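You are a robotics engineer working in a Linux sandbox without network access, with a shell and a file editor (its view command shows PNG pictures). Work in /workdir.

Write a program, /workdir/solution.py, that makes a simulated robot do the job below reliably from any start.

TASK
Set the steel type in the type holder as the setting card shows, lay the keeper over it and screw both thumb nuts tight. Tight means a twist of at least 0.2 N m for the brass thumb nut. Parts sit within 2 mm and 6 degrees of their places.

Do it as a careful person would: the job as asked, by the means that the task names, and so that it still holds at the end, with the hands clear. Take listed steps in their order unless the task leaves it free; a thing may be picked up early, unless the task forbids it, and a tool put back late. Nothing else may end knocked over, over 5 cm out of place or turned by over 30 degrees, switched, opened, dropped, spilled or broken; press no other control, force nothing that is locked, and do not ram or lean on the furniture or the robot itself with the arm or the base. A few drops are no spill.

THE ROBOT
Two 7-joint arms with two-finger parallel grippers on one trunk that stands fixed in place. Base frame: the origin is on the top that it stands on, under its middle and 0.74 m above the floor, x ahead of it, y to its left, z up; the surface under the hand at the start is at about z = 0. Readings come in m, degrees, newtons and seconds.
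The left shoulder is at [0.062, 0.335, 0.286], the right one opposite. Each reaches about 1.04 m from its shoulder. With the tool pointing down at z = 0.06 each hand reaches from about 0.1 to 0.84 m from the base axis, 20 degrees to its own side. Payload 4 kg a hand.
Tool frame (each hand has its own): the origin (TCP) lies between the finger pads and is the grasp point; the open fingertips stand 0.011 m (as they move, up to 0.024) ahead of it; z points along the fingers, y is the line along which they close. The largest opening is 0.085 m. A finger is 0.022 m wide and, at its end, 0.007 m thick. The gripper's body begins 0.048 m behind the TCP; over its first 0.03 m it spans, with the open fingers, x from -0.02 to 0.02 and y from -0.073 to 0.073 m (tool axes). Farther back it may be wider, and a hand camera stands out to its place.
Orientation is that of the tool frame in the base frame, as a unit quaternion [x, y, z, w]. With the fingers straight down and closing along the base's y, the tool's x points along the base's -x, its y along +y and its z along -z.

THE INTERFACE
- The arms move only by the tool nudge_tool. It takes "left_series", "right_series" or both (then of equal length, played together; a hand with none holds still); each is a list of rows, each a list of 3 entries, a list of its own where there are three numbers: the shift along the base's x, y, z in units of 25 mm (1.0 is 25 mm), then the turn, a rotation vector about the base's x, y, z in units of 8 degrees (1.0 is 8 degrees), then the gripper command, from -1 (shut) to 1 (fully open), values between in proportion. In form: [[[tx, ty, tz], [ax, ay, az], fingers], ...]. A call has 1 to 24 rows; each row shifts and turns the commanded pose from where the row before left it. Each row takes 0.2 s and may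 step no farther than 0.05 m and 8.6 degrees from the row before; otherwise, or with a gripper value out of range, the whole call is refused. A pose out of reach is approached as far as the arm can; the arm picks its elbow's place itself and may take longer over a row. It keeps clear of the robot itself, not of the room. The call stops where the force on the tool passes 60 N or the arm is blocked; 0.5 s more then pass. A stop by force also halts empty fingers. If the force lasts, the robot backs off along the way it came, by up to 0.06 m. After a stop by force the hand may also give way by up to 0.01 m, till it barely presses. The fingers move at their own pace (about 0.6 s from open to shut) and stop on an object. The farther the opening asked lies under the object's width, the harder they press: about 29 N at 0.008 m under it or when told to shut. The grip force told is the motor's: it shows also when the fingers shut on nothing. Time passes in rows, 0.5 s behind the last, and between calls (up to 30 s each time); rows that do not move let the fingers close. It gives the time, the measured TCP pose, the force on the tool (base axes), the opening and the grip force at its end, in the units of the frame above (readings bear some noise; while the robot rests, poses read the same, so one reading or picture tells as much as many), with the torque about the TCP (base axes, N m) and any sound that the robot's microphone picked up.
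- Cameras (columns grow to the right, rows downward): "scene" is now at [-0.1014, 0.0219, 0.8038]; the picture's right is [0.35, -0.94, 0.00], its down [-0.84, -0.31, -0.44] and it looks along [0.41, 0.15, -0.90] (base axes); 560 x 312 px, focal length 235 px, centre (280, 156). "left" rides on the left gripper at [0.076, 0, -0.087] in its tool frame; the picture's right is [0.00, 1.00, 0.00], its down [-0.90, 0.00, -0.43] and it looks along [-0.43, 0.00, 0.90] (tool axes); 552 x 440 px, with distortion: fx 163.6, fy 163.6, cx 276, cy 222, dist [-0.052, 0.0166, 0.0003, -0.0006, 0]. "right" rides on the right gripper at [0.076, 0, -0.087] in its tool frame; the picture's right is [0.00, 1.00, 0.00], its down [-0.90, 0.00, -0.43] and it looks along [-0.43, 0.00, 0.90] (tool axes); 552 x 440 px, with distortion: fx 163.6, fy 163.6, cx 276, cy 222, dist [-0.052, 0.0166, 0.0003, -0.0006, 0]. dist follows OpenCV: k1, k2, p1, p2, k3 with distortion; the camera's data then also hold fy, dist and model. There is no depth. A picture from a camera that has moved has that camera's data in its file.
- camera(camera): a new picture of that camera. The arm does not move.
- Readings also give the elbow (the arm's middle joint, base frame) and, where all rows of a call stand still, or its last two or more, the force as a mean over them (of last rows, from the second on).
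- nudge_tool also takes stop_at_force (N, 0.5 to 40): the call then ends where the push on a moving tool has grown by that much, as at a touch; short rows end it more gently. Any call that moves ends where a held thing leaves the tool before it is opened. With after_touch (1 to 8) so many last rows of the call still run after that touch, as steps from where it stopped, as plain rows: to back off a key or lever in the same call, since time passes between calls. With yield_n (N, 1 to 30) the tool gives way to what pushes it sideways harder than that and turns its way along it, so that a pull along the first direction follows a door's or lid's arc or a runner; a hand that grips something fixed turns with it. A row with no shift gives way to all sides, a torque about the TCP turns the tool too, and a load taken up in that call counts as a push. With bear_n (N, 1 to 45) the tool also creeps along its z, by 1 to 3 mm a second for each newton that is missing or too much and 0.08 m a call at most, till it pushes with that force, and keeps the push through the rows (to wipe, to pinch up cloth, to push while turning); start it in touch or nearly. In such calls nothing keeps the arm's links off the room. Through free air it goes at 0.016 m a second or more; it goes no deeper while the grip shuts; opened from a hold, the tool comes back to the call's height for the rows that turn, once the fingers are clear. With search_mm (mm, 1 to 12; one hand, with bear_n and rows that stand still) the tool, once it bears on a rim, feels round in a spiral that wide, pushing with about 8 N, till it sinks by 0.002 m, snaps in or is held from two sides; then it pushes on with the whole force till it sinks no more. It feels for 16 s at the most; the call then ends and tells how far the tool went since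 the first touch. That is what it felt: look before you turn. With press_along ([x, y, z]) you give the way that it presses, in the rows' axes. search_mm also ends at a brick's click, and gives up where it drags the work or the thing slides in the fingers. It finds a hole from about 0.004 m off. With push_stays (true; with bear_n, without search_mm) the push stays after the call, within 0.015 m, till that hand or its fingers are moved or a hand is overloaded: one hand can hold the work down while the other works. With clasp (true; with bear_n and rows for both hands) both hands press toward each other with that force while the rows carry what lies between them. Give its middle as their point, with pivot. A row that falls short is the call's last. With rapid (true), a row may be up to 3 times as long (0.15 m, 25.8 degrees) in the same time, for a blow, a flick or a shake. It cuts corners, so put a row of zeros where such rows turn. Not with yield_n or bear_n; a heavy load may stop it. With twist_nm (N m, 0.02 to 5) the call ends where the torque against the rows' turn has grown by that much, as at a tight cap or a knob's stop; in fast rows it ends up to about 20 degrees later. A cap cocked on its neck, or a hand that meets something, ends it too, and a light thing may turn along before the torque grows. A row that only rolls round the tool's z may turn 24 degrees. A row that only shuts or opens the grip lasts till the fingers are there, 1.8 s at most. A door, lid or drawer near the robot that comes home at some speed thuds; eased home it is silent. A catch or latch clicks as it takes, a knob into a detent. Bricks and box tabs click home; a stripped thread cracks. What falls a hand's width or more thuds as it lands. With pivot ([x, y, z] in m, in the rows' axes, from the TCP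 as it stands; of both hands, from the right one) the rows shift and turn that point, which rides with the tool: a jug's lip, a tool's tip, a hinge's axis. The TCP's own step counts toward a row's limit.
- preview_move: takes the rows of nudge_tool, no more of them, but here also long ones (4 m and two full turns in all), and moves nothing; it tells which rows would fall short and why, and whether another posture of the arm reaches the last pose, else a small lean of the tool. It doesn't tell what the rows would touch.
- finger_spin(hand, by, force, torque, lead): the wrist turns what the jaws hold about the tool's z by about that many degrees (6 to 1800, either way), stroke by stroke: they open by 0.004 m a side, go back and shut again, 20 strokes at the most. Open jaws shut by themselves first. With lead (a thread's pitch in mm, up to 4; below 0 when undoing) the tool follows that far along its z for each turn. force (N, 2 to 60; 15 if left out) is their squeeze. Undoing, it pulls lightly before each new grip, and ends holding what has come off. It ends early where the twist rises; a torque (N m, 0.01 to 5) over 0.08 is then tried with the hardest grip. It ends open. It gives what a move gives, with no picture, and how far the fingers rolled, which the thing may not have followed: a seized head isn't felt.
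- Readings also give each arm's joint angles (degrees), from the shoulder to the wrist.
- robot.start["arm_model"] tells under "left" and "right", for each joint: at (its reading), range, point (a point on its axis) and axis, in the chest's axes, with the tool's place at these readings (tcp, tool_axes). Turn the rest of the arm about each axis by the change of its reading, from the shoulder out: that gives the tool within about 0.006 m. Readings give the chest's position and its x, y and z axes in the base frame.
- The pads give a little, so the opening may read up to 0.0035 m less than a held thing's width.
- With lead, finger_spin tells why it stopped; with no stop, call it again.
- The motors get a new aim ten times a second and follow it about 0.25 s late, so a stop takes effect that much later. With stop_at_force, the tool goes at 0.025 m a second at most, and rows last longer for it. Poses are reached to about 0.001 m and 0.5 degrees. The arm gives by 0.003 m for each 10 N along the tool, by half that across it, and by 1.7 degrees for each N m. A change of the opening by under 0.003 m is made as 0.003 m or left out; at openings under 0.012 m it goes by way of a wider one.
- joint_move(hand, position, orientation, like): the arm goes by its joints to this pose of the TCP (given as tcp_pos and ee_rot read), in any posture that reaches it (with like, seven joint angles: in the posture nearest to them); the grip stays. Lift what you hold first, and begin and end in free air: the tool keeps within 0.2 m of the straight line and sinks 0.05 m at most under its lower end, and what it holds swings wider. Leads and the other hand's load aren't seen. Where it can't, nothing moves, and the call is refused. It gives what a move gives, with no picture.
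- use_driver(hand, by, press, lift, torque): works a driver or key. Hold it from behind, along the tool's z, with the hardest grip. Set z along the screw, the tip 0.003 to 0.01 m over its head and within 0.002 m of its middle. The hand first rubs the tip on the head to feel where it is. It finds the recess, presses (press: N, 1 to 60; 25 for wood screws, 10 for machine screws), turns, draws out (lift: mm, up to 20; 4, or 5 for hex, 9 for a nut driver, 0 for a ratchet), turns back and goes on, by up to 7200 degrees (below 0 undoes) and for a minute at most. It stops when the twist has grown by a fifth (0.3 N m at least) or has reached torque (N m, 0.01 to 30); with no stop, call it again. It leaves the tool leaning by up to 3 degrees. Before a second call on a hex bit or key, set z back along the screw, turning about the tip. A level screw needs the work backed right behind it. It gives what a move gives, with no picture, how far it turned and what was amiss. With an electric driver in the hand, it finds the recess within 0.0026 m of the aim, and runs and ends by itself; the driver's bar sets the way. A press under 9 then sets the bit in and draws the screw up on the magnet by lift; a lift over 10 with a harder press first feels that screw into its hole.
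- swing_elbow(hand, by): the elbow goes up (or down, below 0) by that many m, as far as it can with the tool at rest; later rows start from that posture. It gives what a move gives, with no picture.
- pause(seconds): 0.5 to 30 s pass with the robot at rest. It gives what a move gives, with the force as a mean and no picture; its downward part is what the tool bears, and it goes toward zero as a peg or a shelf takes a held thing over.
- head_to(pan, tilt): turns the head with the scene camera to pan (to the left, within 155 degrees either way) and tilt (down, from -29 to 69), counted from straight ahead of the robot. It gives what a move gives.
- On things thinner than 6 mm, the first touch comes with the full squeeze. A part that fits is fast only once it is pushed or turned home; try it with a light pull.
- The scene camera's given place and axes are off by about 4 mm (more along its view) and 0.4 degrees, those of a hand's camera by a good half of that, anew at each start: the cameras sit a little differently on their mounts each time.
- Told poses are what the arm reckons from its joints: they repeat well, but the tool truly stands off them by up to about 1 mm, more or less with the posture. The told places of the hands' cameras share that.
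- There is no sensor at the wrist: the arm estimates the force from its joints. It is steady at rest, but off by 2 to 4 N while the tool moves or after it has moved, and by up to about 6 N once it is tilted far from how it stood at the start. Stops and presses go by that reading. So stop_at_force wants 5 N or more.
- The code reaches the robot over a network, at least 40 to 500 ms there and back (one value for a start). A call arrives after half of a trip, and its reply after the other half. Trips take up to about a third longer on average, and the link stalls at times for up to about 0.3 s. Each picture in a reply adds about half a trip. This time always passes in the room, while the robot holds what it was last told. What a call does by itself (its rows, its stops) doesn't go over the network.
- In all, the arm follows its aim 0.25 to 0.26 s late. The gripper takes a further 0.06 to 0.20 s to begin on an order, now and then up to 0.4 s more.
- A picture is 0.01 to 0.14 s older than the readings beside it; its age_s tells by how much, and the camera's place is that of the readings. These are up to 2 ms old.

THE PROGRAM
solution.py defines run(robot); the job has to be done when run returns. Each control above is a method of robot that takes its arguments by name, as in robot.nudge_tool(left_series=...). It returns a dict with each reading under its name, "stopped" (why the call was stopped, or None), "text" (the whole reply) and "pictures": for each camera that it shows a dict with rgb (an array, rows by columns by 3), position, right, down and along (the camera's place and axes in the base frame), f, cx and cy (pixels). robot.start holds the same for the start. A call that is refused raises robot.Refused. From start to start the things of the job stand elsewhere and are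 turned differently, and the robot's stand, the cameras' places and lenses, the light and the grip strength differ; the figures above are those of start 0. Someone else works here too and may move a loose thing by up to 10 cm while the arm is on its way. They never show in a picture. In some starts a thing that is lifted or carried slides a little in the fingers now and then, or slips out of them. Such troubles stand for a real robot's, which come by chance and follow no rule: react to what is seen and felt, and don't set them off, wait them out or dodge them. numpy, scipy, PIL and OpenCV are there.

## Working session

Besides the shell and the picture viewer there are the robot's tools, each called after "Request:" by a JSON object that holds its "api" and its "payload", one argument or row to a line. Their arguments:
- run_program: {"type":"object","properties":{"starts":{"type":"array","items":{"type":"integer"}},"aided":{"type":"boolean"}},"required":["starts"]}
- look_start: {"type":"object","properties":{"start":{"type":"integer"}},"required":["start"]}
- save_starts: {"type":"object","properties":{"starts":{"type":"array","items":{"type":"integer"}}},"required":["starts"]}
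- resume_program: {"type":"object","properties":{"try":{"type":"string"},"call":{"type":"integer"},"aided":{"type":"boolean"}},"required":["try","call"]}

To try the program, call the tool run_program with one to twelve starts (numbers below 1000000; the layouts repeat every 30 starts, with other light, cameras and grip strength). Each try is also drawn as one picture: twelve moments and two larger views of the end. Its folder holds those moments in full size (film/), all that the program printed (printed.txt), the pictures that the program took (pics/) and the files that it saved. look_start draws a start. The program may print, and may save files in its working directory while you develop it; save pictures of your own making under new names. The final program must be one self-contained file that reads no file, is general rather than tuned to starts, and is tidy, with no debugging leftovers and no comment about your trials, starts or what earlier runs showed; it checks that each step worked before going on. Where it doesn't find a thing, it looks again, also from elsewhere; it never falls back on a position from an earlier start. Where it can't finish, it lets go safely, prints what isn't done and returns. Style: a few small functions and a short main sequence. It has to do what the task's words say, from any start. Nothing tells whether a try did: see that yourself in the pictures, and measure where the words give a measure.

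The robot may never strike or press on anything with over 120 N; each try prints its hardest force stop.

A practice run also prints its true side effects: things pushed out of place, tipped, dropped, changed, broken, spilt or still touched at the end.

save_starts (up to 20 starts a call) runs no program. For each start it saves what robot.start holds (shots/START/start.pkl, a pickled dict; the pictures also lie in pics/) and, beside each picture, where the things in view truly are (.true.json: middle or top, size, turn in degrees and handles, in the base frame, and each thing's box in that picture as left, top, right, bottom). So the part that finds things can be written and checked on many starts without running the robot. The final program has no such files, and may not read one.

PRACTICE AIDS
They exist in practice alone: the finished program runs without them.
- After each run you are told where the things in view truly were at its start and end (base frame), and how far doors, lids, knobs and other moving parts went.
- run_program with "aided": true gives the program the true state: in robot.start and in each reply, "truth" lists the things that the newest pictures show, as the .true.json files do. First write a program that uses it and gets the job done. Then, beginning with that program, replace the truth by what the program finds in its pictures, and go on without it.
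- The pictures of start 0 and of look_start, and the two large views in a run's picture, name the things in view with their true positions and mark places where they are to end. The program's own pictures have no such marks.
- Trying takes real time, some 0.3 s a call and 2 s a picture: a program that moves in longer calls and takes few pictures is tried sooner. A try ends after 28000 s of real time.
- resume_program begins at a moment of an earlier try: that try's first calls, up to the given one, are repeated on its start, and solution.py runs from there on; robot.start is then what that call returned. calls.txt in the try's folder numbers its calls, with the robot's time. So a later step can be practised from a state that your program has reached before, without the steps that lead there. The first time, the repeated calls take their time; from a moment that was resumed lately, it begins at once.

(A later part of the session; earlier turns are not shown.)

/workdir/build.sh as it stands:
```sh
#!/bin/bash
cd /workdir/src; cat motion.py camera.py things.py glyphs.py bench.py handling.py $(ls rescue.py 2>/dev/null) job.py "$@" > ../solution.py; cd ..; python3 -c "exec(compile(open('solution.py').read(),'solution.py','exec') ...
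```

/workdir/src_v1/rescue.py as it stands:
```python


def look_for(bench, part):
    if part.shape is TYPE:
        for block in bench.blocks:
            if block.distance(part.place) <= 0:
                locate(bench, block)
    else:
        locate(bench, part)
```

```bash
cd /workdir && cat src/glyphs.py src/bench.py src/rescue.py
```

```text
# ---------------------------------------------------------------- the card and the glyphs

CELL_PITCH, CELL_SIZE, ROW_HEIGHT = 0.039, (0.035, 0.0565), 0.129      # the card's drawing of the row
CELLS = [np.array([(i - 4.5) * CELL_PITCH, 0, 0]) for i in range(len(POCKETS))]
CELL_EDGES = np.vstack([rectangle(*CELL_SIZE, 0)[::3] + np.r_[cell, 0, 0, 0] for cell in CELLS])
CARD_TO_TYPE = np.array([0.302, 0.259, 1])
GLYPH_SIZE, GLYPH_CELL = (0.0098, 0.0122), 0.0002
TYPE_TOP = TYPE.size * UP


def find_row(view, board):
    """The card's drawing of the row on a board: its likeness and its frame."""
    u, v, _ = abs(np.moveaxis(lattice(0.41, 0.07, 0.002), -1, 0))
    in_cell = (u < 5 * CELL_PITCH) & (abs(u % CELL_PITCH - CELL_PITCH / 2) < CELL_SIZE[0] / 2) & (v < CELL_SIZE[1] / 2)
    pattern = np.pad(np.where(in_cell, 0.25, 0.6), 8, constant_values=0.9)
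    return match(view, pattern, moved(board @ BOARD_FACE, [0, ROW_HEIGHT, 0]), 0.002, 0.03)


def read_glyphs(view, board):
    """The card's glyphs, drawn as they look on the type; None if they cannot be made out."""
    rough = find_row(view, board)[1]
    row, fit = max((align([view], "dark", CELL_EDGES, moved(rough, [along, 0, 0]), [.005, .005, .005, 2, 2, 1], 3.0)
                    for along in np.linspace(-0.025, 0.025, 11)), key=lambda found: found[1])
    spots = lattice(*GLYPH_SIZE, GLYPH_CELL) / CARD_TO_TYPE
    pixels = np.array([view.project(place_points(row, spots + cell)) for cell in CELLS])
    if fit > 0.8 and view.shows(pixels).all():
        return [cv2.GaussianBlur(view.sample("light", cell), (0, 0), 2.0) for cell in pixels]
    return None


def find_glyph(view, glyph, where, reach):
    """Look for a glyph on the head of a type near a frame; returns the likeness and the type's frame."""
    likeness, top = match(view, glyph, moved(where, TYPE_TOP), GLYPH_CELL, reach)
    return likeness, moved(top, -TYPE_TOP)


def find_foot(view, where):
    """Look for the lower edge of the side that a type turns to the camera.

    Returns the likeness, the middle of that edge in the type's frame, and where it seems to be.
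    """
    toward = place_points(inv(where), view.origin)[:2]
    axis = int(abs(toward[1]) > abs(toward[0]))
    out = np.eye(3)[axis] * np.sign(toward[axis])
    u, v, _ = np.moveaxis(lattice(TYPE.size[1 - axis] + 0.007, 0.014, GLYPH_CELL), -1, 0)
    pattern = cv2.GaussianBlur(1.0 - ((abs(u) < TYPE.size[1 - axis] / 2) & (v > 0)), (0, 0), 3.0)
    side = frame(out * TYPE.size / 2, np.c_[np.cross(UP, out), UP, out])
    likeness, found = match(view, pattern, where @ side, GLYPH_CELL, 0.009)
    return likeness, side[:3, 3], found[:3, 3]


def see_held_type(views, glyph, held):
    """How a type sits in the fingers, as a frame in the tool frame; None if that cannot be seen."""
    marks = []
    for view in views:
        likeness, where = find_glyph(view, glyph, view.tool @ held, 0.008)
        if likeness > 0.6:
            marks.append((view, TYPE_TOP, view.project(place_points(where, TYPE_TOP))))
        likeness, point, seen = find_foot(view, view.tool @ held)
        if likeness > 0.8:
            marks.append((view, point, view.project(seen)))
    if len(marks) < 2:
        return None
    pinch = frame([0, 0, 0.016])
    spread = np.array([0.0004, 0.001, 0.0004, 2.0, 2.0, 0.003])       # in the tool frame; last, the slide

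    def changed(change):
        return moved(moved(pinch, np.r_[change[:5], 0]) @ inv(pinch) @ held, change[5] * UP)

    def misses(trial):
        trial_held = changed(trial * spread)
        return np.concatenate([trial] + [(view.project(place_points(view.tool @ trial_held, point)) - pixel) / 0.35
                                         for view, point, pixel in marks])

    return changed(least_squares(misses, np.zeros(6), loss="soft_l1", f_scale=2.0).x * spread)


# ---------------------------------------------------------------- finding things

MIDDLE, AREA = np.array([0.33, 0.0, 0.0]), (0.66, 1.36)      # the part of the bench within the arms' reach
FLAT_SPREAD = [0.005, 0.005, 0, 0, 0, 3]


def varied(poses, apart=40):
    """Those of the poses whose yaw differs well from that of all earlier ones."""
    chosen = []
    while len(poses):
        chosen.append(poses[0])
        poses = poses[abs(wrap(poses[:, 3] - poses[0, 3])) > apart]
    return chosen


class Bench:
    """The two arms, of which one works at a time, and what is known of the things before them."""

    def __init__(self, robot):
        self.robot = robot
        self.arms = [Arm(robot, side) for side in ("left", "right")]
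        self.busy = self.card = self.holder = self.keeper = self.clutter = self.in_work = None
        self.blocks, self.nuts, self.line, self.spare = [], [], [], []
        self.tight = {}      # the stud of each nut that is done

    @property
    def things(self):
        return [self.holder, self.keeper] + self.blocks + self.nuts + self.line + self.spare

    def use(self, arm):
        if self.busy not in (None, arm):
            self.busy.park()
        self.busy = arm
        if self.holder is not None and not arm.lens.calibrated:
            calibrate(self, arm)

    def views(self, points, toward=UP, nearest=0.15, count=3):
        """Pictures of these points, taken one by one from different places, the best first."""
        around = Rotation.align_vectors([toward], [UP])[0].apply(np.r_[circle(0.06, 0, 6), circle(0.12, 0, 6)][:, :3])
        for offsets in (np.zeros((1, 3)), around):
            options = [(pose[2] + 0.03 * (arm is not self.busy) + 0.02 * rank, arm, pose) for arm in self.arms
                       for rank, pose in enumerate(varied(arm.viewpoints(points, toward, nearest, offsets=offsets)))]
            for _, arm, pose in sorted(options, key=lambda option: option[0])[:4]:
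                self.use(arm)
                if arm.try_travel(pose):
                    yield arm.look()
                    count -= 1
                    if not count:
                        return

    def shift(self, thing, where):
        """Note a thing's new frame; what stands in or on it has gone along."""
        change = where @ inv(thing.where)
        for other in self.things:
            if thing.shape in (HOLDER, BLOCK) and other is not thing and thing.bears(other):
                other.where = change @ other.where
        thing.where = where


def survey(bench):
    """Look over the bench from above the boards till everything is found."""
    for arm in bench.arms:
        arm.rise_to(0.31, 0.04)
    for arm in bench.arms:
        arm.park()
    views = []
    for bearing, turn, lean in ((-30, -140, 12), (5, -140, 12), (-52, -128, 5), (-15, -100, 20)):
        for arm in bench.arms:
            bench.use(arm)
            if arm.try_travel(arm.from_polar([bearing * arm.sign, 0.42, 0.31, turn * arm.sign, lean])):
                views.append(arm.look())
        if views and take_stock(bench, views):
            return
    raise Trouble("the card, the holder, the keeper, two type blocks and two nuts were not all found")


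def take_stock(bench, views):
    def best(shape, count, z=0.0, area=AREA):
        return [Thing(shape, where) for where in search(views, shape, MIDDLE + z * UP, area, count)]

    boards = best(BOARD, 2, area=(0.75, 1.8))
    holder, keeper, blocks = best(HOLDER, 1), best(KEEPER, 1, KEEPER_ON_REST), best(BLOCK, 2)
    nuts = [nut for nut in best(NUT, 6) if not any(other.bears(nut) for other in blocks + keeper)]
    likeness = [max(find_row(view, board.where)[0] for view in views) for board in boards]
    if not (holder and keeper and len(blocks) == 2 and len(nuts) >= 2 and max(likeness, default=0) > 0.15):
        return False
    (bench.holder,), (bench.keeper,), bench.blocks, bench.nuts = holder, keeper, blocks, nuts[:2]
    bench.card = boards[int(np.argmax(likeness))].where
    mat = cv2.medianBlur(footprint(views, NUT, MIDDLE, AREA, 0.005)[1].astype(np.float32), 3)
    bench.clutter = cKDTree(lattice(*AREA, 0.005)[mat < 0.2] + MIDDLE)
    face = lattice(*BOARD.size[:2], 0.01).reshape(-1, 3) + [0, BOARD.size[1] / 2, 0]
    for arm in bench.arms:
        arm.boards = cKDTree(np.vstack([place_points(board.where @ BOARD_FACE, face) for board in boards]))
    return True


def find_again(bench, thing, views, reach=0.13):
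    """Search pictures for a thing near where it was; returns whether it was found."""
    shape = thing.shape
    rivals = [other for other in bench.things if other is not thing and other.shape.colour == shape.colour
              and other.shape is not TYPE]
    side = 2 * reach + shape.size[0] + 0.03
    for where in search(views, shape, thing.place, (side, side), 3, 0.003):
        if not any(other.bears(Thing(shape, where)) for other in rivals):
            if abs(wrap(heading(where) - heading(thing.where))) > 90:
                where = moved(where, [0, 0, 0, 0, 0, 180])
            where, fit = align(views, shape.edge, shape.outline, where, FLAT_SPREAD)
            if fit > 0.6:
                bench.shift(thing, where)
                return True
    return False


def locate(bench, thing):
    """Look at a thing from above, and farther round if it is not there; returns the picture."""
    for border, reach in ((0.01, 0.05), (0.1, 0.13)):
        for view in bench.views(thing.corners(border), count=2):
            if find_again(bench, thing, [view], reach):
                return view
    raise Trouble(f"the {thing.shape.name} is not to be found")


def calibrate(bench, arm):
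    """Learn how a hand's camera is mounted by seeing the holder from several sides."""
    for nearest in (0.15, 0.22):
        offsets = lattice(0.25, 0.15, 0.05).reshape(-1, 3) @ bench.holder.where[:3, :3].T
        poses = varied(arm.viewpoints(bench.holder.corners(0.012), nearest=nearest, offsets=offsets))[:6]
        views = [arm.look() for pose in sorted(poses, key=lambda pose: arm.to_polar(pose)[3]) if arm.try_travel(pose)]
        if not views:
            return
        where, fit = bench.holder.where, 0.0
        for reach in (8.0, 3.0):
            where, fit = align(views, "warm", HOLDER.outline, where, [.01, .01, 0, 0, 0, 3], reach, calibrate=True)
        if fit > 0.7:
            bench.shift(bench.holder, where)
            arm.lens.calibrated = True
            return
        arm.lens.mount = np.zeros(7)
        find_again(bench, bench.holder, views[-1:])
    raise Trouble(f"the {arm.side} camera does not show the holder clearly")


def read_card(bench):
    """The glyphs for the pockets, from left to right."""
    row = moved(bench.card @ BOARD_FACE, [0, ROW_HEIGHT, 0])
    corners = place_points(row, [[u, v, 0] for u in np.linspace(-0.21, 0.21, 7) for v in (-0.04, 0.04)])
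    for view in bench.views(corners, place_points(row, unit(np.array([0, 0.4, 1]))) - row[:3, 3], 0.2, count=5):
        glyphs = read_glyphs(view, bench.card)
        if glyphs:
            return glyphs
    raise Trouble("the setting card cannot be read")


def read_block(view, block, glyphs):
    """For each slot of a block, the likeness and frame of its type, taken for each of the glyphs."""
    both_ways = [[[find_glyph(view, glyph, moved(where, slot), 0.0025) for glyph in glyphs] for slot in SLOTS]
                 for where in (block.where, moved(block.where, [0, 0, 0, 0, 0, 180]))]
    return max(both_ways, key=lambda slots: sum(max(found[0] for found in slot) for slot in slots))


def choose_type(bench):
    """Find the piece of type for each glyph on the card; the spare pieces are noted as things, too."""
    glyphs = read_card(bench)
    for attempt in range(3):
        slots = []
        for block in bench.blocks:
            for view in bench.views(block.corners(0.012) + 0.025 * UP, nearest=0.125 + 0.01 * attempt):
                if find_again(bench, block, [view]):
                    slots += read_block(view, block, glyphs)
                    break
            else:
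                locate(bench, block)
        likeness = np.array([[found[0] for found in slot] for slot in slots]).reshape(-1, len(glyphs))
        wanted, chosen = linear_sum_assignment(-likeness.T)
        if len(slots) == 2 * len(SLOTS) and likeness[chosen, wanted].min() > 0.72:
            bench.line = [Thing(TYPE, slots[slot][i][1], glyphs[i]) for i, slot in zip(wanted, chosen)]
            bench.spare = [Thing(TYPE, max(slot, key=lambda found: found[0])[1])
                           for i, slot in enumerate(slots) if i not in chosen]
            return
    raise Trouble("the type that the card asks for is not all to be found")


# ---------------------------------------------------------------- parts that have fallen

def look_round(bench, place, radius, nearest, slant):
    """Pictures of the surroundings of a place, from above and from four sides."""
    ring = place + circle(radius, 0, 6)[:, :3]
    ways = [UP] + [unit(UP + slant * out) for out in circle(1, 0, 4)[:, 3:] @ spin(45)]
    return [view for toward in ways for view in bench.views(ring, toward, nearest, 1)]


def look_for(bench, part):
    locate(bench, bench.holder)
```

```bash
cd /workdir && cat src/handling.py src/job.py
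```

```text
# ---------------------------------------------------------------- taking and placing

Way = namedtuple("Way", "cost arm pick width opening goal")
LIFT = 0.06

# Pinches: turn of the hand on the part, depth of the fingertips under its top, its width there, play, cost.
PINCHES = {
    TYPE: [(turn, 0.008, 0.012, 0.009, 18) if turn % 180 else (turn, 0.018, 0.017, 0.015, 0) for turn in range(0, 360, 90)],
    KEEPER: [(turn, 0.008, 0.034, play, cost) for turn in (0, 180) for play, cost in ((0.016, 0), (0.008, 20))],
    NUT: [(turn, 0.0095, 0.027, play, cost) for turn in range(0, 360, 20) for play, cost in ((0.016, 0), (0.008, 20))]}
SEAT_LEANS = {TYPE: range(-36, 37, 4), KEEPER: [0], NUT: [0]}
# Heights of a part's underside: where it meets its seat, under which it has likely and surely entered, the lowest.
ENTRY = {TYPE: (0.0228, 0.0195, 0.018, 0.014), KEEPER: (0.053, 0.04, 0.04, 0.034), NUT: (0.053, 0.0512, 0.0495, 0.044)}
SPIN_STROKE = [-45, -90, -135, -175]


def finger_points(pose, opening):
    """Points on the outside of the fingers."""
    return place_points(tool_frame(pose), [
        [x, side * (opening / 2 + out), tip_ahead(opening) - back] for x in (-0.011, 0, 0.011) for side in (-1, 1)
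        for back, out in ((0, 0), (0, 0.008), (0.012, 0.014), (0.025, 0.02), (0.04, 0.03))])


def grips(part, leans):
    """The hand poses that pinch a part, with these leans against its axis: (cost, pose, width, opening)."""
    floor = 0.001 + (max(0.0, part.lowest) if part.shape is TYPE else 0.0)
    for turn, depth, width, play, cost in PINCHES[part.shape]:
        for lean in leans:
            pose, side = np.r_[0, 0, part.shape.size[2] - (depth if part.upright else 0.018), turn, lean], np.sign(lean)
            corner = side * spin(turn)[:, 0] * (0.011 - 0.0001 * abs(lean))      # the pads' foremost corner
            tool = part.where @ tool_frame(shifted(pose, corner + tool_axes(pose) @ [0.011 * side, 0, -tip_ahead(width)]))
            if abs(tool[2, 1]) < 0.25 and tool[2, 2] < -0.5:
                pose = hand_pose(tool)
                pose[2] += max(0.0, floor - finger_points(pose, width)[:, 2].min())
                yield cost + abs(lean), pose, width, width + play


def carried(pose, old, new):
    """The hand pose that goes along when a frame is moved."""
    return hand_pose(new @ inv(old) @ tool_frame(pose))


def options(bench, part, goals, leans):
    """All ways to take a part to one of some frames, the best first."""
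    others = [other for other in bench.things if other is not part]
    ways = []
    for cost, pick, width, opening in grips(part, leans):
        gap = min(other.distance(finger_points(pick, opening)).min() for other in others)
        if gap > 0:
            ways += [Way(cost + 5000 * max(0, 0.006 - gap), None, pick, width, opening, goal) for goal in goals]
    if not ways:
        return []
    stations = np.array([[way.pick, carried(way.pick, part.where, way.goal)] for way in ways])
    strokes = SPIN_STROKE if part.shape is NUT and goals[0][2, 3] > 0 else []
    poses = np.hstack([stations, raised(stations, LIFT)] + [stations[:, 1:] + [0, 0, 0, turn, 0] for turn in strokes])
    found = []
    for arm in bench.arms:
        rolls = abs(arm.posture(poses.reshape(-1, 5))[2]).reshape(len(ways), -1).max(1)
        found += [way._replace(arm=arm, cost=way.cost + 1500 * max(0, 0.012 - margin) + 0.15 * max(0, roll - 90))
                  for way, margin, roll in zip(ways, arm.margin(poses), rolls) if margin > 0]
    return sorted(found, key=lambda way: way.cost)


def approach(bench, part, ways):
    """Bring a hand over a part by the first way that the arm can follow to its end; None if there is none."""
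    for way in ways[:15]:
        arm, place = way.arm, carried(way.pick, part.where, way.goal)
        bench.use(arm)
        arm.rise_to(TRAVEL_HEIGHT)
        there, on = arm.route(arm.pose, over(way.pick)), arm.route(over(way.pick), over(place))
        if there is not None and on is not None and arm.in_reach(
                np.vstack([there[::3], there[-1], way.pick, there[-1], on[::3], on[-1], place])):
            arm.opening = way.opening
            arm.go(there)
            return way
    return None


def over(pose):
    return raised(pose, max(LIFT, TRAVEL_HEIGHT - pose[2]))


def confirm(view, part):
    """A part's frame as a close picture shows it; None if it is not there."""
    if part.shape is TYPE:
        likeness, where = find_glyph(view, part.glyph, part.where, 0.005)
        return where if likeness > 0.33 + 0.45 * unit(view.origin - part.middle) @ part.where[:3, 2] else None
    where, fit = align([view], part.shape.edge, part.shape.outline, part.where, FLAT_SPREAD)
    return where if fit > 0.55 else None


def pick_up(part, way):
    """Take the part under the hand and lift it."""
    arm = way.arm
    arm.go(raised(way.pick, 0.035), 0.0125)
    where = confirm(arm.look(), part) if part.upright else part.where
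    if where is None:
        raise Trouble(f"the {part.shape.name} is no longer where it was")
    pick, part.where = carried(way.pick, part.where, where), where
    arm.go(raised(pick, 0.03), 0.008)
    arm.steer(np.zeros(3), pick[:3], [0.02, 0.008, 0.0])
    held = inv(arm.tool) @ part.where
    if abs(arm.set_opening(0.0) - way.width) > 0.004:
        arm.set_opening(way.opening)
        raise Trouble(f"the fingers did not close on the {part.shape.name}")
    arm.part, arm.held = part, held
    arm.go(over(arm.pose), 0.02)


def see_held(views, part, held):
    """How a part sits in the fingers, as a frame in the tool frame; None if that cannot be seen."""
    if part.shape is TYPE:
        return see_held_type(views, part.glyph, held)
    spread = [0.001, 0.001, 0.002, 1, 3, 1] if part.shape is KEEPER else [0.001, 0.001, 0.001, 0, 0, 0]
    held, fit = align(views, part.shape.edge, part.shape.outline, held, spread, 8.0, held=True)
    return held if fit > 0.55 else None


def take_aim(bench, arm, base, seat):
    """Measure the held part and what it is to go on in the same two pictures."""
    middles = arm.viewpoints(base.corners(0.006), UP, 0.13, hand_pose(base.where @ seat @ inv(arm.held)),
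                             np.linspace(-0.108, 0.108, 7)[:, None] * base.where[:3, 0], share=0.5)
    pairs = [[shifted(middle, side * tool_axes(middle)[:, 1]) for side in (-0.04, 0.04)] for middle in middles[:200]]
    for pair in [pair for pair in pairs if arm.margin(pair) > 0][:12:3]:
        views = [arm.look() for side in pair if arm.try_travel(side)]
        if arm.width < 0.006:
            raise Trouble("a part slipped out of the fingers")
        if len(views) < 2:
            continue
        where, fit = align(views, base.shape.edge, base.shape.outline, base.where, [.003, .003, .001, 0, 0, 1], 3.0)
        held = see_held(views, arm.part, arm.held)
        if fit <= 0.7:
            find_again(bench, base, views)
        elif held is not None:
            bench.shift(base, where)
            arm.held = held
            return
    raise Trouble(f"the {arm.part.shape.name} in the hand and the {base.shape.name} cannot be made out")


def hover(arm, goal):
    """Bring the held part to just above a frame."""
    arm.travel(raised(hand_pose(goal @ inv(arm.held)), 0.045))
    arm.steer(arm.held[:3, 3], goal[:3, 3], [0.027, 0.012, 0.003])


def insert(bench, arm, base, goal):
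    """Lower the held part onto its seat on the base till it has entered."""
    seat = inv(base.where) @ goal
    mouth, likely, surely, lowest = ENTRY[arm.part.shape]
    for _ in range(3):
        take_aim(bench, arm, base, seat)
        goal = base.where @ seat
        hover(arm, moved(goal, (mouth - goal[2, 3]) * UP))
        arm.feel_down(lowest)
        if arm.load_height > surely:
            arm.feel_round()
        if arm.load_height < likely:
            arm.part.where = goal
            return
        arm.go(raised(arm.pose, 0.045), 0.01)
    raise Trouble(f"the {arm.part.shape.name} does not go onto its seat")


def let_go(arm):
    arm.set_opening(arm.width + 0.011)
    arm.part = None
    arm.go(raised(arm.pose, 0.045), 0.015)


def free_spots(bench, part):
    """Frames in which a part can stand on the bare mat, the nearest to the holder first."""
    places = sorted(lattice(0.5, 0.9, 0.04).reshape(-1, 3) + MIDDLE, key=lambda place: norm(place - bench.holder.place))
    spots = []
    for spot in (flat_frame(*place, yaw) for place in places for yaw in range(0, 360, 45)):
        rim = place_points(spot, part.shape.outline[::3, :3] * [1, 1, 0])
        if bench.clutter.query(rim)[0].min() > 0.035 and all(
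                other.distance(rim).min() > 0.04 for other in bench.things if other is not part):
            spots.append(spot)
    return spots[:400]


def put_down(arm, spots):
    """Stand the held part on the first of these frames that the arm can reach."""
    arm.rise_to(TRAVEL_HEIGHT)
    for spot in spots:
        place = hand_pose(spot @ inv(arm.held))
        if arm.margin([place, over(place)]) > 0 and arm.try_travel(over(place)):
            hover(arm, frame(0.005 * UP) @ spot)
            arm.feel_down(-0.006, 5.0)
            arm.part.where = spot
            return let_go(arm)
    raise Trouble(f"there is no free spot for the {arm.part.shape.name}")


def fetch(bench, part, goals, base):
    """Take a part and lower it onto one of some frames on the base; returns the arm that still holds it.

    A part that cannot go there from where it lies is first stood on a free spot.
    """
    bench.in_work = part
    for _ in range(3):
        way = approach(bench, part, options(bench, part, goals, SEAT_LEANS[part.shape]) if part.upright else [])
        if way:
            pick_up(part, way)
            insert(bench, way.arm, base, way.goal)
            return way.arm
        spots = [spot for spot in free_spots(bench, part)[::5]
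                 if options(bench, Thing(part.shape, spot), goals[::3], [0])]
        way = approach(bench, part, options(bench, part, spots, range(-64, 65, 8)))
        if not way:
            break
        pick_up(part, way)
        put_down(way.arm, [way.goal] + spots)
    raise Trouble(f"no hand can take the {part.shape.name} to its place")


def clear_hand(bench):
    """After a mishap, put down what is still held and lift the hand clear."""
    arm = bench.busy
    if arm is None:
        return
    arm.reply = bench.robot.pause(seconds=1.0)
    if arm.part and arm.width > 0.006:
        put_down(arm, free_spots(bench, arm.part))
    elif arm.part:
        arm.part.where, arm.part = arm.tool @ arm.held, None
    arm.rise_to(TRAVEL_HEIGHT)


# ---------------------------------------------------------------- the job

TWIST = 0.25                         # N m
THREAD_PITCH = 1.25                  # mm
NUT_SEATED = KEEPER_SEATED + KEEPER.size[2]


def pocket(bench, index):
    return moved(bench.holder.where, POCKETS[index])


def is_set(bench, index):
    miss = inv(pocket(bench, index)) @ bench.line[index].where
    return norm(miss[:3, 3]) < 0.005 and min(miss[0, 0], miss[2, 2]) > 0.95


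def check_type(bench, view, index):
    piece = bench.line[index]
    if find_glyph(view, piece.glyph, pocket(bench, index), 0.003)[0] < 0.7:
        bench.in_work = piece
        raise Trouble("a piece of type does not stand in its pocket")


def set_line(bench):
    """Set the type that the card shows, first all that the working arm can take, and check the line."""
    def needs_other_arm(index):
        ways = options(bench, bench.line[index], [pocket(bench, index)], SEAT_LEANS[TYPE])
        return not ways or ways[0].arm is not bench.busy

    missing = [index for index in range(len(POCKETS)) if not is_set(bench, index)]
    for index in sorted(missing, key=lambda index: (bench.line[index] is not bench.in_work, needs_other_arm(index))):
        arm = fetch(bench, bench.line[index], [pocket(bench, index)], bench.holder)
        let_go(arm)
        check_type(bench, arm.look(), index)
    view = locate(bench, bench.holder)
    for index in range(len(POCKETS)):
        check_type(bench, view, index)


def seats_on_holder(bench, place, step):
    return [moved(bench.holder.where, [*place, 0, 0, turn]) for turn in range(0, 360, step)]


def keeper_is_seated(bench):
    """Whether the keeper lies level on the studs' bosses, by what is known of it."""
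    miss = inv(bench.holder.where) @ moved(bench.keeper.where, -KEEPER_SEATED * UP)
    return np.all(abs(miss[:3, 3]) < 0.003) and min(abs(miss[0, 0]), miss[2, 2]) > np.cos(np.radians(1.5))


def lay_keeper(bench):
    keeper, holder = bench.keeper, bench.holder
    if bench.in_work is not keeper:
        locate(bench, keeper)
    if not keeper_is_seated(bench):
        let_go(fetch(bench, keeper, seats_on_holder(bench, KEEPER_SEATED * UP, 180), holder))
    views = list(bench.views(np.r_[holder.corners(0.01), keeper.corners()], count=2))
    holder.where = align(views, HOLDER.edge, HOLDER.outline, holder.where, FLAT_SPREAD)[0]
    keeper.where, fit = align(views, KEEPER.edge, KEEPER.outline, keeper.where, [0.003, 0.003, 0.004, 0, 2, 1])
    if fit < 0.6 or not keeper_is_seated(bench):
        raise Trouble("the keeper does not lie flat over the type")


def spin_nut(arm, by):
    """Turn the nut stroke by stroke along its thread; returns whether that ended early."""
    arm.reply = arm.robot.finger_spin(hand=arm.side, by=by, force=15 if by > 0 else 40,
                                      torque=TWIST if by > 0 else 0.5, lead=np.sign(by) * THREAD_PITCH)
    arm.aim, arm.opening = arm.tool, arm.width if arm.width > NUT.size[0] + 0.005 else 0.0
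    return bool(arm.reply["stopped"])


def resists_twist(arm, grip, roll):
    """Turn the nut on with the hardest grip; returns whether the twist then rises as at a tight nut.

    Each stroke begins at the pose grip, in which the wrist's last joint stands at roll.
    """
    for twist in (1.0, 1.0, TWIST):
        rolled = arm.read("joint angles")[6] - roll
        rolled += wrap(arm.pose[3] - grip[3] - rolled)
        arm.go([grip + [0, 0, 0, turn, 0] for turn in np.linspace(rolled, 0, 4)])
        arm.set_opening(0.0)
        arm.play(arm.rows(grip + [0, 0, 0, -60, 0], 1.0, 4.0), twist_nm=twist)
        arm.aim, resisted = arm.tool, bool(arm.reply["stopped"]) and abs(arm.width - NUT.size[0]) < 0.004
        arm.set_opening(NUT.size[0] + 0.015)
    return resisted


def tighten(arm):
    """Spin the nut in the fingers down its stud; returns whether it came tight on the keeper."""
    seated, roll = raised(arm.pose, NUT_SEATED - arm.load_height), arm.read("joint angles")[6]
    for _ in range(6):
        turns = (arm.pose[2] - seated[2]) * 1000 / THREAD_PITCH
        stopped = spin_nut(arm, min(1800, 360 * turns + 240) if turns > 0.1 else 720)
        above = arm.pose[2] - seated[2]
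        if stopped and above > 0.003:
            return False
        if (stopped or above < 0) and resists_twist(arm, seated, roll):
            return True
    return False


def take_off(arm):
    """Undo the nut till it is free in the fingers."""
    for _ in range(5):
        spin_nut(arm, -1800)
        if not arm.opening:
            return
    arm.part = None
    raise DeadEnd("a thumb nut can be neither tightened nor undone")


def screw_nuts(bench):
    def cost(pairs):
        ways = [options(bench, nut, seats_on_holder(bench, stud, 20), [0]) for nut, stud in pairs]
        return sum(found[0].cost if found else 1000 for found in ways)

    loose = [nut for nut in bench.nuts if nut not in bench.tight]
    studs = [stud for stud in STUDS if stud not in bench.tight.values()]
    for nut, stud in min(list(zip(loose, studs)), list(zip(loose[::-1], studs)), key=cost):
        if bench.in_work is not nut:
            locate(bench, nut)
        arm = fetch(bench, nut, seats_on_holder(bench, stud, 20), bench.keeper)
        if not tighten(arm):
            take_off(arm)
            raise Trouble("a thumb nut does not come tight")
        nut.where, bench.tight[nut] = moved(bench.holder.where, [*stud[:2], NUT_SEATED]), stud
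        arm.part = bench.in_work = None
        arm.rise_to(TRAVEL_HEIGHT)


def persist(bench, step):
    """Do a step; after a mishap clear the hand, look for the part in work and take the step up again."""
    bench.in_work = None
    for attempt in range(8):
        try:
            if attempt:
                clear_hand(bench)
            if bench.in_work:
                look_for(bench, bench.in_work)
            return step(bench)
        except Trouble as trouble:
            reason = str(trouble)
    raise DeadEnd(reason)


def withdraw(bench):
    try:
        clear_hand(bench)
        if bench.busy:
            bench.busy.park()
    except (Trouble, bench.robot.Refused) as trouble:
        print(f"The hand could not be withdrawn: {trouble}.")


def run(robot):
    bench = Bench(robot)
    steps = [(survey, "finding the parts"), (choose_type, "reading the card"), (set_line, "setting the type"),
             (lay_keeper, "laying the keeper"), (screw_nuts, "screwing the thumb nuts tight")]
    try:
        while steps:
            persist(bench, steps[0][0])
            steps.pop(0)
    except (DeadEnd, robot.Refused) as trouble:
        print(f"Stopped: {trouble}. Not done: {', '.join(name for _, name in steps)}.")
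    withdraw(bench)
```

```bash
cd /workdir && cat src/devlog.py src/drops.py dev.py tmp/dr.py tmp/t27.py tmp/v1.py; nproc
```

```text
# ======================= development only =======================
import pickle, time, traceback, sys
np.set_printoptions(precision=2, suppress=True, linewidth=220)
T0 = time.time(); LOG = []; SHOTS = []; DEV = dict(truth=[], bench=None, clock=0)
def say(*a): LOG.append(f"[{DEV['clock']:.0f}s {time.time()-T0:.0f}] " + ' '.join(str(x) for x in a))
def mm(v): return np.round(np.asarray(v) * 1000, 1).tolist()
class Proxy:
    def __init__(self, robot): self._r = robot; self.n = 0
    def __getattr__(self, name):
        f = getattr(self._r, name)
        if name in ('start', 'Refused'): return f
        def call(**k):
            r = f(**k); self.n += 1
            DEV['clock'] = r.get('clock', DEV['clock'])
            if name == 'camera': DEV['truth'] = r.get('truth') or []
            if r.get('stopped'): say('    #', self.n, name, 'STOP', r['stopped'][:110])
            if name == 'finger_spin': say('    #', self.n, 'spin', mm(r[k['hand'] + '_tcp_pos']), r[k['hand'] + '_width'], [l for l in r['text'].split('\n') if 'rolled' in l or 'twist' in l or 'turn' in l][:3])
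            if name == 'preview_move' and 'fall short' in r['text']: say('    preview:', r['text'][:300].replace('\n', ' | '))
            if name == 'nudge_tool': DEV['last'] = r
            if r.get('sound') or r.get('sounds'): say('    #', self.n, 'SOUND', r.get('sound') or r.get('sounds'))
            return r
        return call
KEY = {'holder': 'type holder', 'keeper': 'keeper', 'nut': 'thumb nut', 'type': ' type', 'type block': 'block'}
def true_of(shape, where):
    c = place_points(where, shape.size * UP / 2)
    T = [t for t in DEV['truth'] if (t['name'].endswith(' type') if shape is TYPE else KEY[shape.name] in t['name'] and 'leaflet' not in t['name'])]
    if not T: return None
    t = min(T, key=lambda t: norm(np.array(t['centre']) - c))
    return t if norm(np.array(t['centre']) - c) < .035 else None
def err(shape, where):
    t = true_of(shape, where)
    if t is None: return 'n/a'
    d = place_points(where, shape.size * UP / 2) - t['centre']
    return f"{t['name']} err {mm(d[:2] if shape is HOLDER else d)} yaw {wrap(heading(where) - t.get('yaw', 0)):.1f} tilt {t.get('tilt')}"
def tilt(where): return round(float(np.degrees(np.arccos(np.clip(where[2, 2], -1, 1)))), 1)
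def hook(name, after=None, before=None, owner=None):
    old = getattr(owner, name) if owner else globals()[name]
    def new(*a, **k):
        if before: before(*a, **k)
        r = old(*a, **k)
        if after: after(r, *a, **k)
        return r
    setattr(owner, name, new) if owner else globals().__setitem__(name, new)
def _look(v, arm):
    v.index = len(SHOTS)
    SHOTS.append(dict(tag=sys._getframe(2).f_code.co_name + '/' + sys._getframe(3).f_code.co_name, side=arm.side, pic=v.data, tcp=arm.read('tcp_pos'), rot=arm.read('ee_rot'), width=v.opening, q=arm.read('joint angles'), truth=DEV['truth'], pose=arm.pose, mount=arm.lens.mount.copy(), mat=arm.lens.mat, call=arm.robot.n))
hook('look', _look, owner=Arm)
hook('__init__', lambda r, b, robot: DEV.update(bench=b), owner=Bench)
hook('take_stock', lambda r, b, v: say('stock', r, r and [(t.shape.name, mm(t.place[:2]), round(heading(t.where))) for t in b.things], r and ('card', mm(b.card[:2, 3]), round(heading(b.card)))))
hook('calibrate', lambda r, b, arm: say('calibrated', arm.side, arm.lens.mount * [1e3, 1e3, 1e3, 1, 1, 1, 100], err(HOLDER, b.holder.where), 'shot', len(SHOTS)))
hook('find_again', lambda r, b, t, v, *a: say('find_again', t.shape.name, r, err(t.shape, t.where), 'shot', v[0].index))
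hook('read_glyphs', lambda r, v, b: say('read_glyphs', r is not None, 'shot', v.index))
def _assign(r, cost):
    L = -cost; rest = np.delete(L, r[1], axis=1)
    say('likeness', L[r], 'best spare', rest.max(1) if rest.size else None)
hook('linear_sum_assignment', _assign)
hook('approach', lambda r, b, part, ways: say('== call', b.robot.n, part.shape.name, r and (r.arm.side, 'pick', r.pick, 'goal', mm(r.goal[:3, 3]), 'cost', round(r.cost), 'of', len(ways), 'q', np.round(r.arm.read('joint angles')).astype(int).tolist())))
hook('confirm', lambda r, v, part: say('  confirm', None if r is None else (mm(r[:3, 3] - part.place), err(part.shape, r)), 'shot', v.index))
hook('pick_up', lambda r, part, way: say('  picked w', way.arm.width))
def _pre_aim(b, arm, base, seat): DEV['held'] = arm.held
def _aim(_, b, arm, base, seat):
    held, r, part = DEV['held'], arm.held, arm.part
    say('  aim shot', len(SHOTS) - 1, 'change', mm(r[:3, 3] - held[:3, 3]), Rotation.from_matrix(r[:3, :3] @ held[:3, :3].T).as_rotvec(degrees=True), '| held', err(part.shape, arm.tool @ r), '| base', err(base.shape, base.where), 'z', mm(base.place[2]))
hook('take_aim', _aim, _pre_aim)
hook('keeper_is_seated', lambda r, b: say('  seated', r, mm(place_points(inv(b.holder.where), b.keeper.place)), tilt(b.keeper.where), err(KEEPER, b.keeper.where), err(HOLDER, b.holder.where)))
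hook('tighten', lambda r, arm: say('  tighten', r, mm(arm.load_height)))
hook('resists_twist', lambda r, arm, grip, roll: say('  resists', r, 'turned', round(wrap(arm.pose[3] - grip[3]))))
hook('feel_round', lambda r, arm: say('  SEARCHED to', mm(arm.load_height)), owner=Arm)
hook('look_for', lambda r, b, part: say('LOOKED FOR', part.shape.name, mm(part.place), 'tilt', tilt(part.where), err(part.shape, part.where)))
def _before_feel(arm, z, *a, **k):
    if not DEV.get('aided') or not DEV.get('probe', False): return
    part, held = arm.part, arm.held; arm.look(); t = true_of(part.shape, arm.tool @ held); h = [x for x in DEV['truth'] if x['name'] == 'type holder']
    if t and h:
        H = flat_frame(*h[0]['centre'][:2], 0, h[0]['yaw']); c = place_points(inv(H), t['centre'])
        c[0] -= {TYPE: (np.round(c[0] / .016 - .5) + .5) * .016, KEEPER: 0, NUT: .105 * np.sign(c[0])}[part.shape]
        e = arm.tool @ held; axis = H[:3, :3].T @ e[:3, 2] * part.shape.size[2] / 2
        cam = H[:3, :3].T @ arm.tool[:3, 0]
        say('  HOVER', part.shape.name, 'centre', mm(c), 'foot', mm(c - axis), 'tilt', t['tilt'], 'est', tilt(e), 'yaw', round(wrap(t['yaw'] - h[0]['yaw']), 1), 'cam', np.round(cam[:2], 1).tolist(), 'zerr', mm(place_points(e, part.shape.size * UP / 2)[2] - t['centre'][2]))
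hook('feel_down', lambda r, arm, z, *a, **k: say('  felt to', mm(arm.load_height), 'F', arm.read('ft_force')), _before_feel, owner=Arm)
_fg = find_glyph
def find_glyph(view, glyph, where, reach):
    r = _fg(view, glyph, where, reach); who = sys._getframe(1).f_code.co_name
    if who not in ('<listcomp>', 'read_block'): say('     glyph', who, round(r[0], 2), mm((inv(where) @ r[1])[:2, 3]), err(TYPE, r[1]) if 'check' in who else '')
    return r
hook('find_foot', lambda r, v, where: say('     foot', round(r[0], 2), mm(place_points(inv(where), r[2]) - r[1])))
_al = align
def align(views, channel, outline, where, spread, *a, **k):
    r = _al(views, channel, outline, where, spread, *a, **k)
    say('     align', sys._getframe(1).f_code.co_name, round(r[1], 2), mm((inv(where) @ r[0])[:3, 3]), Rotation.from_matrix((inv(where) @ r[0])[:3, :3]).as_rotvec(degrees=True))
    return r
def _played(r, arm, rows, **k):
    if not r and not arm.reply['stopped']:
        say('    SHORT', arm.side, sys._getframe(3).f_code.co_name, sys._getframe(4).f_code.co_name, 'rows', len(rows), 'pose', arm.pose, 'q', arm.read('joint angles'), 'elbow', arm.read('elbow'), [l for l in arm.reply['text'].split('\n') if not l.startswith(('left_', 'right_', 'chest', 'head', 'clock'))])
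hook('play', _played, owner=Arm)
_ti = Trouble.__init__
Trouble.__init__ = lambda self, *a: (say('TROUBLE', *a, 'call', DEV['bench'].robot.n), _ti(self, *a))[1]
_run = run
def run(robot):
    DEV['aided'] = bool(robot.start.get('truth'))
    try: _run(Proxy(robot))
    except Exception:
        say(traceback.format_exc()); print(traceback.format_exc()[-600:])
    finally:
        say('end'); pickle.dump(SHOTS, open('shots.pkl', 'wb')); open('log.txt', 'w').write('\n'.join(LOG) + '\n')


DROPS = []
def snapshot(bench): return [(t.shape.name, t.where.copy(), t.glyph) for t in bench.things]
def drop_run(robot):
    bench = Bench(robot); chance = np.random.default_rng(int(abs(robot.start['left_tcp_pos'][1]) * 1e4))
    persist(bench, survey); persist(bench, choose_type)
    parts = [bench.line[i] for i in (5, 0, 3, 7, 9, 2)] + bench.nuts + [bench.keeper]
    for k, part in enumerate(parts):
        try:
            goals = [pocket(bench, bench.line.index(part))] if part.shape is TYPE else seats_on_holder(bench, KEEPER_SEATED * UP, 180) if part.shape is KEEPER else seats_on_holder(bench, STUDS[int(part.place[1] < bench.holder.place[1])], 20)
            if part.shape is not TYPE: locate(bench, part)
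            way = approach(bench, part, options(bench, part, goals, SEAT_LEANS[part.shape]))
            if not way: continue
            arm = way.arm; pick_up(part, way)
            name = true_of(part.shape, part.where)['name']
            route = arm.route(arm.pose, raised(over(carried(way.pick, part.where, way.goal)), chance.uniform(0, .04)))
            rows = arm.rows(route, .045); cut = int(len(rows) * chance.random())
            rows = rows[:cut] + [[a, b, 2 * (way.width + .012) / .085 - 1] for a, b, _ in (rows[cut:cut + 2])]
            arm.opening = way.width + .012; arm.play(rows); arm.reply = robot.pause(seconds=1.5)
            part.where, arm.part = arm.tool @ arm.held, None
            first = len(SHOTS); things = snapshot(bench); index = bench.things.index(part)
            look_round(bench, part.middle * [1, 1, 0], 0.12, 0.2, 0.5)
            cands = [t for s in SHOTS[first:] for t in s['truth'] if t['name'] == name]
            known = [o.middle for o in bench.things if o is not part and o.shape is part.shape]
            cands = [t for t in cands if all(norm(t['centre'] - m) > .006 for m in known)]
            if not cands: say('GONE', name); part.where = flat_frame(2, 2); continue
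            t = cands[0]; mid = len(SHOTS)
            look_round(bench, np.array(t['centre']), part.shape.size.max() / 2 + .015, 0.125, 0.9)
            DROPS.append(dict(things=things, index=index, truth=t, far=(first, mid), near=(mid, len(SHOTS))))
            say('DROP', name, mm(part.middle), t)
            part.where = frame(np.array(t['centre']) - part.shape.size * UP / 2)
        except Trouble:
            clear_hand(bench)
        pickle.dump(DROPS, open('drops.pkl', 'wb'))
    withdraw(bench)
_run = drop_run
import sys, pickle, numpy as np
sys.path.insert(0,'/workdir')
from shots import *
from scipy.spatial.transform import Rotation
np.set_printoptions(precision=2,suppress=True,linewidth=220,legacy='1.25')
def use(*names):
    g={}
    exec(compile(''.join(open(f'/workdir/src/{n}.py').read() for n in names),'src','exec'),g)
    return g
LAY=pickle.load(open('/workdir/layouts.pkl','rb'))
def view_of(g,s,lens):
    v=g['View'](s['pic'],lens,g['frame'](s['tcp'],Rotation.from_quat(s['rot']).as_matrix()),s['width']); v.s=s; return v
def views_of(g,S,tags,lenses=None):
    lenses=lenses if lenses is not None else {}
    return [view_of(g,s,lenses.setdefault(s['side'],g['Lens']())) for s in S if s['tag'] in tags]
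from dev import *
g=use('motion','camera','things','glyphs','bench','handling','rescue','job'); globals().update(g)
SH={s.name:s for s in (HOLDER,BLOCK,KEEPER,NUT,TYPE)}
class B: pass
def cases(runs=('027_start3','027_start9','027_start19','027_start23'),kind=None):
    for run in runs:
        S=pickle.load(open(f'/workdir/runs/{run}/shots.pkl','rb')); D=pickle.load(open(f'/workdir/runs/{run}/drops.pkl','rb'))
        def V(r):
            out=[]
            for s in S[r[0]:r[1]]:
                L=Lens(); L.mount=s['mount']; L.mat=s['mat']; out.append(view_of(g,s,L))
            return out
        for k,d in enumerate(D):
            b=B(); b.things=[Thing(SH[n],w,gl) for n,w,gl in d['things']]; part=b.things[d['index']]
            b.holder,b.keeper,b.blocks=b.things[0],b.things[1],b.things[2:4]
            if kind and part.shape.name not in kind: continue
            yield f'{run[9:]}.{k}',b,part,d['truth'],V(d['far']),V(d['near'])
def crop(v,c,ch=None,r=36,k=2):
    p=v.project(np.array(c)); im=v.data['rgb'] if ch is None else np.dstack([(getattr(v,ch)*255).astype(np.uint8)]*3)
    im=cv2.getRectSubPix(np.ascontiguousarray(im),(2*r,2*r),(float(p[0]),float(p[1])))
    return up(im if ch else (255*(im/255.)**.7).astype(np.uint8),k)
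if __name__=='__main__':
    rows=[]
    for name,b,part,t,far,near in cases(kind=['type']):
        if name not in ('3.0','3.3','9.2','9.4','19.1','19.2','23.0','23.5'): continue
        ims=[crop(v,t['centre'],ch,k=1.7) for v in near for ch in (None,'steel')]
        ims+=[np.zeros_like(ims[0])]*(10-len(ims)); rows.append(np.hstack(ims))
    save('tmp/a.png',np.vstack(rows))
from dev import *
g=use('motion','camera','things','glyphs','bench','handling','rescue','job'); globals().update(g)
import time
class R:
    def __init__(s,n): s.start=load(n)
def mk(n):
    L=LAY[n]; b=Bench(R(n))
    b.holder=Thing(HOLDER,flat_frame(*L['holder'],0,-90)); b.keeper=Thing(KEEPER,flat_frame(*L['keeper'][:2],.018,L['keeper'][2]))
    b.blocks=[Thing(BLOCK,flat_frame(*L[k][:2],0,L[k][2])) for k in 'AB']; b.nuts=[Thing(NUT,flat_frame(*x[:2],0,-180)) for x in L['nuts']]
    cards=[flat_frame(c[1],c[2],0,c[3])@frame([0,-.0965,0]) for c in L['cards']]
    face=lattice(.42,.3,.01).reshape(-1,3)+[0,.15,0]
    for a in b.arms:
        if cards: a.boards=cKDTree(np.vstack([place_points(c@BOARD_FACE,face) for c in cards]))
    T=[Thing(TYPE,moved(k.where,s)) for k in b.blocks for s in SLOTS]
    b.line=[T[i] for i in (6,3,11,12,0,5,7,9,13,2)]; b.spare=[t for t in T if t not in b.line]
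    return b,b.line
if __name__=='__main__':
  for n in (0,1,2,3,6,8,20,29):
    b,line=mk(n); t0=time.time(); out=[]
    H=b.holder.where
    off=np.linspace(-.16,.16,9)[:,None]*H[:3,0]
    for i,p in enumerate(line):
        w=options(b,p,type_grips(p.where),[pocket(b,i)])
        c,arm,pick,op,goal=w[0]; place=carried(pick,p.where,goal)
        vp=arm.viewpoints(b.holder.corners(.006),like=place,offsets=off,share=.5,nearest=.13)
        vp=[m for m in vp[:300] if arm.margin([shifted(m,s*tool_axes(m)[:,1]) for s in (-.04,.04)])>=0][:1]
        if vp:
            eye=place_points(inv(H)@tool_frame(vp[0]),CAMERA_PLACE)
        out.append(f"{arm.side[0]}{'F' if op>.03 else 'S'}{pick[4]:.0f}"+(f"[{wrap(vp[0][3]-place[3]):.0f},{vp[0][4]-place[4]:.0f},e{eye[0]*100:.0f},{eye[2]*100:.0f}]" if vp else '[none]'))
    off=np.array([H[:3,:3]@[u,v,0] for u in (-.12,-.06,0,.06,.12) for v in (-.06,0,.06)])
    print(n,' '.join(out),f'{time.time()-t0:.1f}')
    for a in b.arms:
        v=varied(a.viewpoints(b.holder.corners(.012),offsets=off))
        print('    cal',a.side,[(round(p[3]),p[4],np.round(100*place_points(inv(H)@tool_frame(p),CAMERA_PLACE)).astype(int).tolist()) for p in v])
from dev import *
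import sys
def crops(items,out,k=2.6,box=(196,130,356,290),cols=3):
    ims=[]; cache={}
    for run,i,*b in items:
        S=cache.setdefault(run,None) or pickle.load(open(f'runs/{run}/shots.pkl','rb')); cache[run]=S
        x0,y0,x1,y1=b[0] if b else box
        im=S[i]['pic']['rgb'][y0:y1,x0:x1]; im=cv2.resize((255*(im/255.)**.7).astype(np.uint8),(int((box[2]-box[0])*k),int((box[3]-box[1])*k)),interpolation=cv2.INTER_CUBIC)
        cv2.putText(im,f"{run[-7:]} {i} {S[i]['tag'][:9]} {S[i]['pose'][3]:.0f} {S[i]['pose'][4]:.0f}",(5,16),0,.5,(255,255,0),1); ims.append(im)
    while len(ims)%cols: ims.append(np.zeros_like(ims[0]))
    save(out,np.vstack([np.hstack(ims[i:i+cols]) for i in range(0,len(ims),cols)]))
if __name__=='__main__':
    crops([('025_start11',41),('025_start11',56),('025_start11',83,(116,30,436,350)),('025_start18',34),('025_start18',35),('025_start5',21)],'tmp/a.png')
2
```

```bash
cd /workdir && ./build.sh devlog.py
```

```text
1396 solution.py
```

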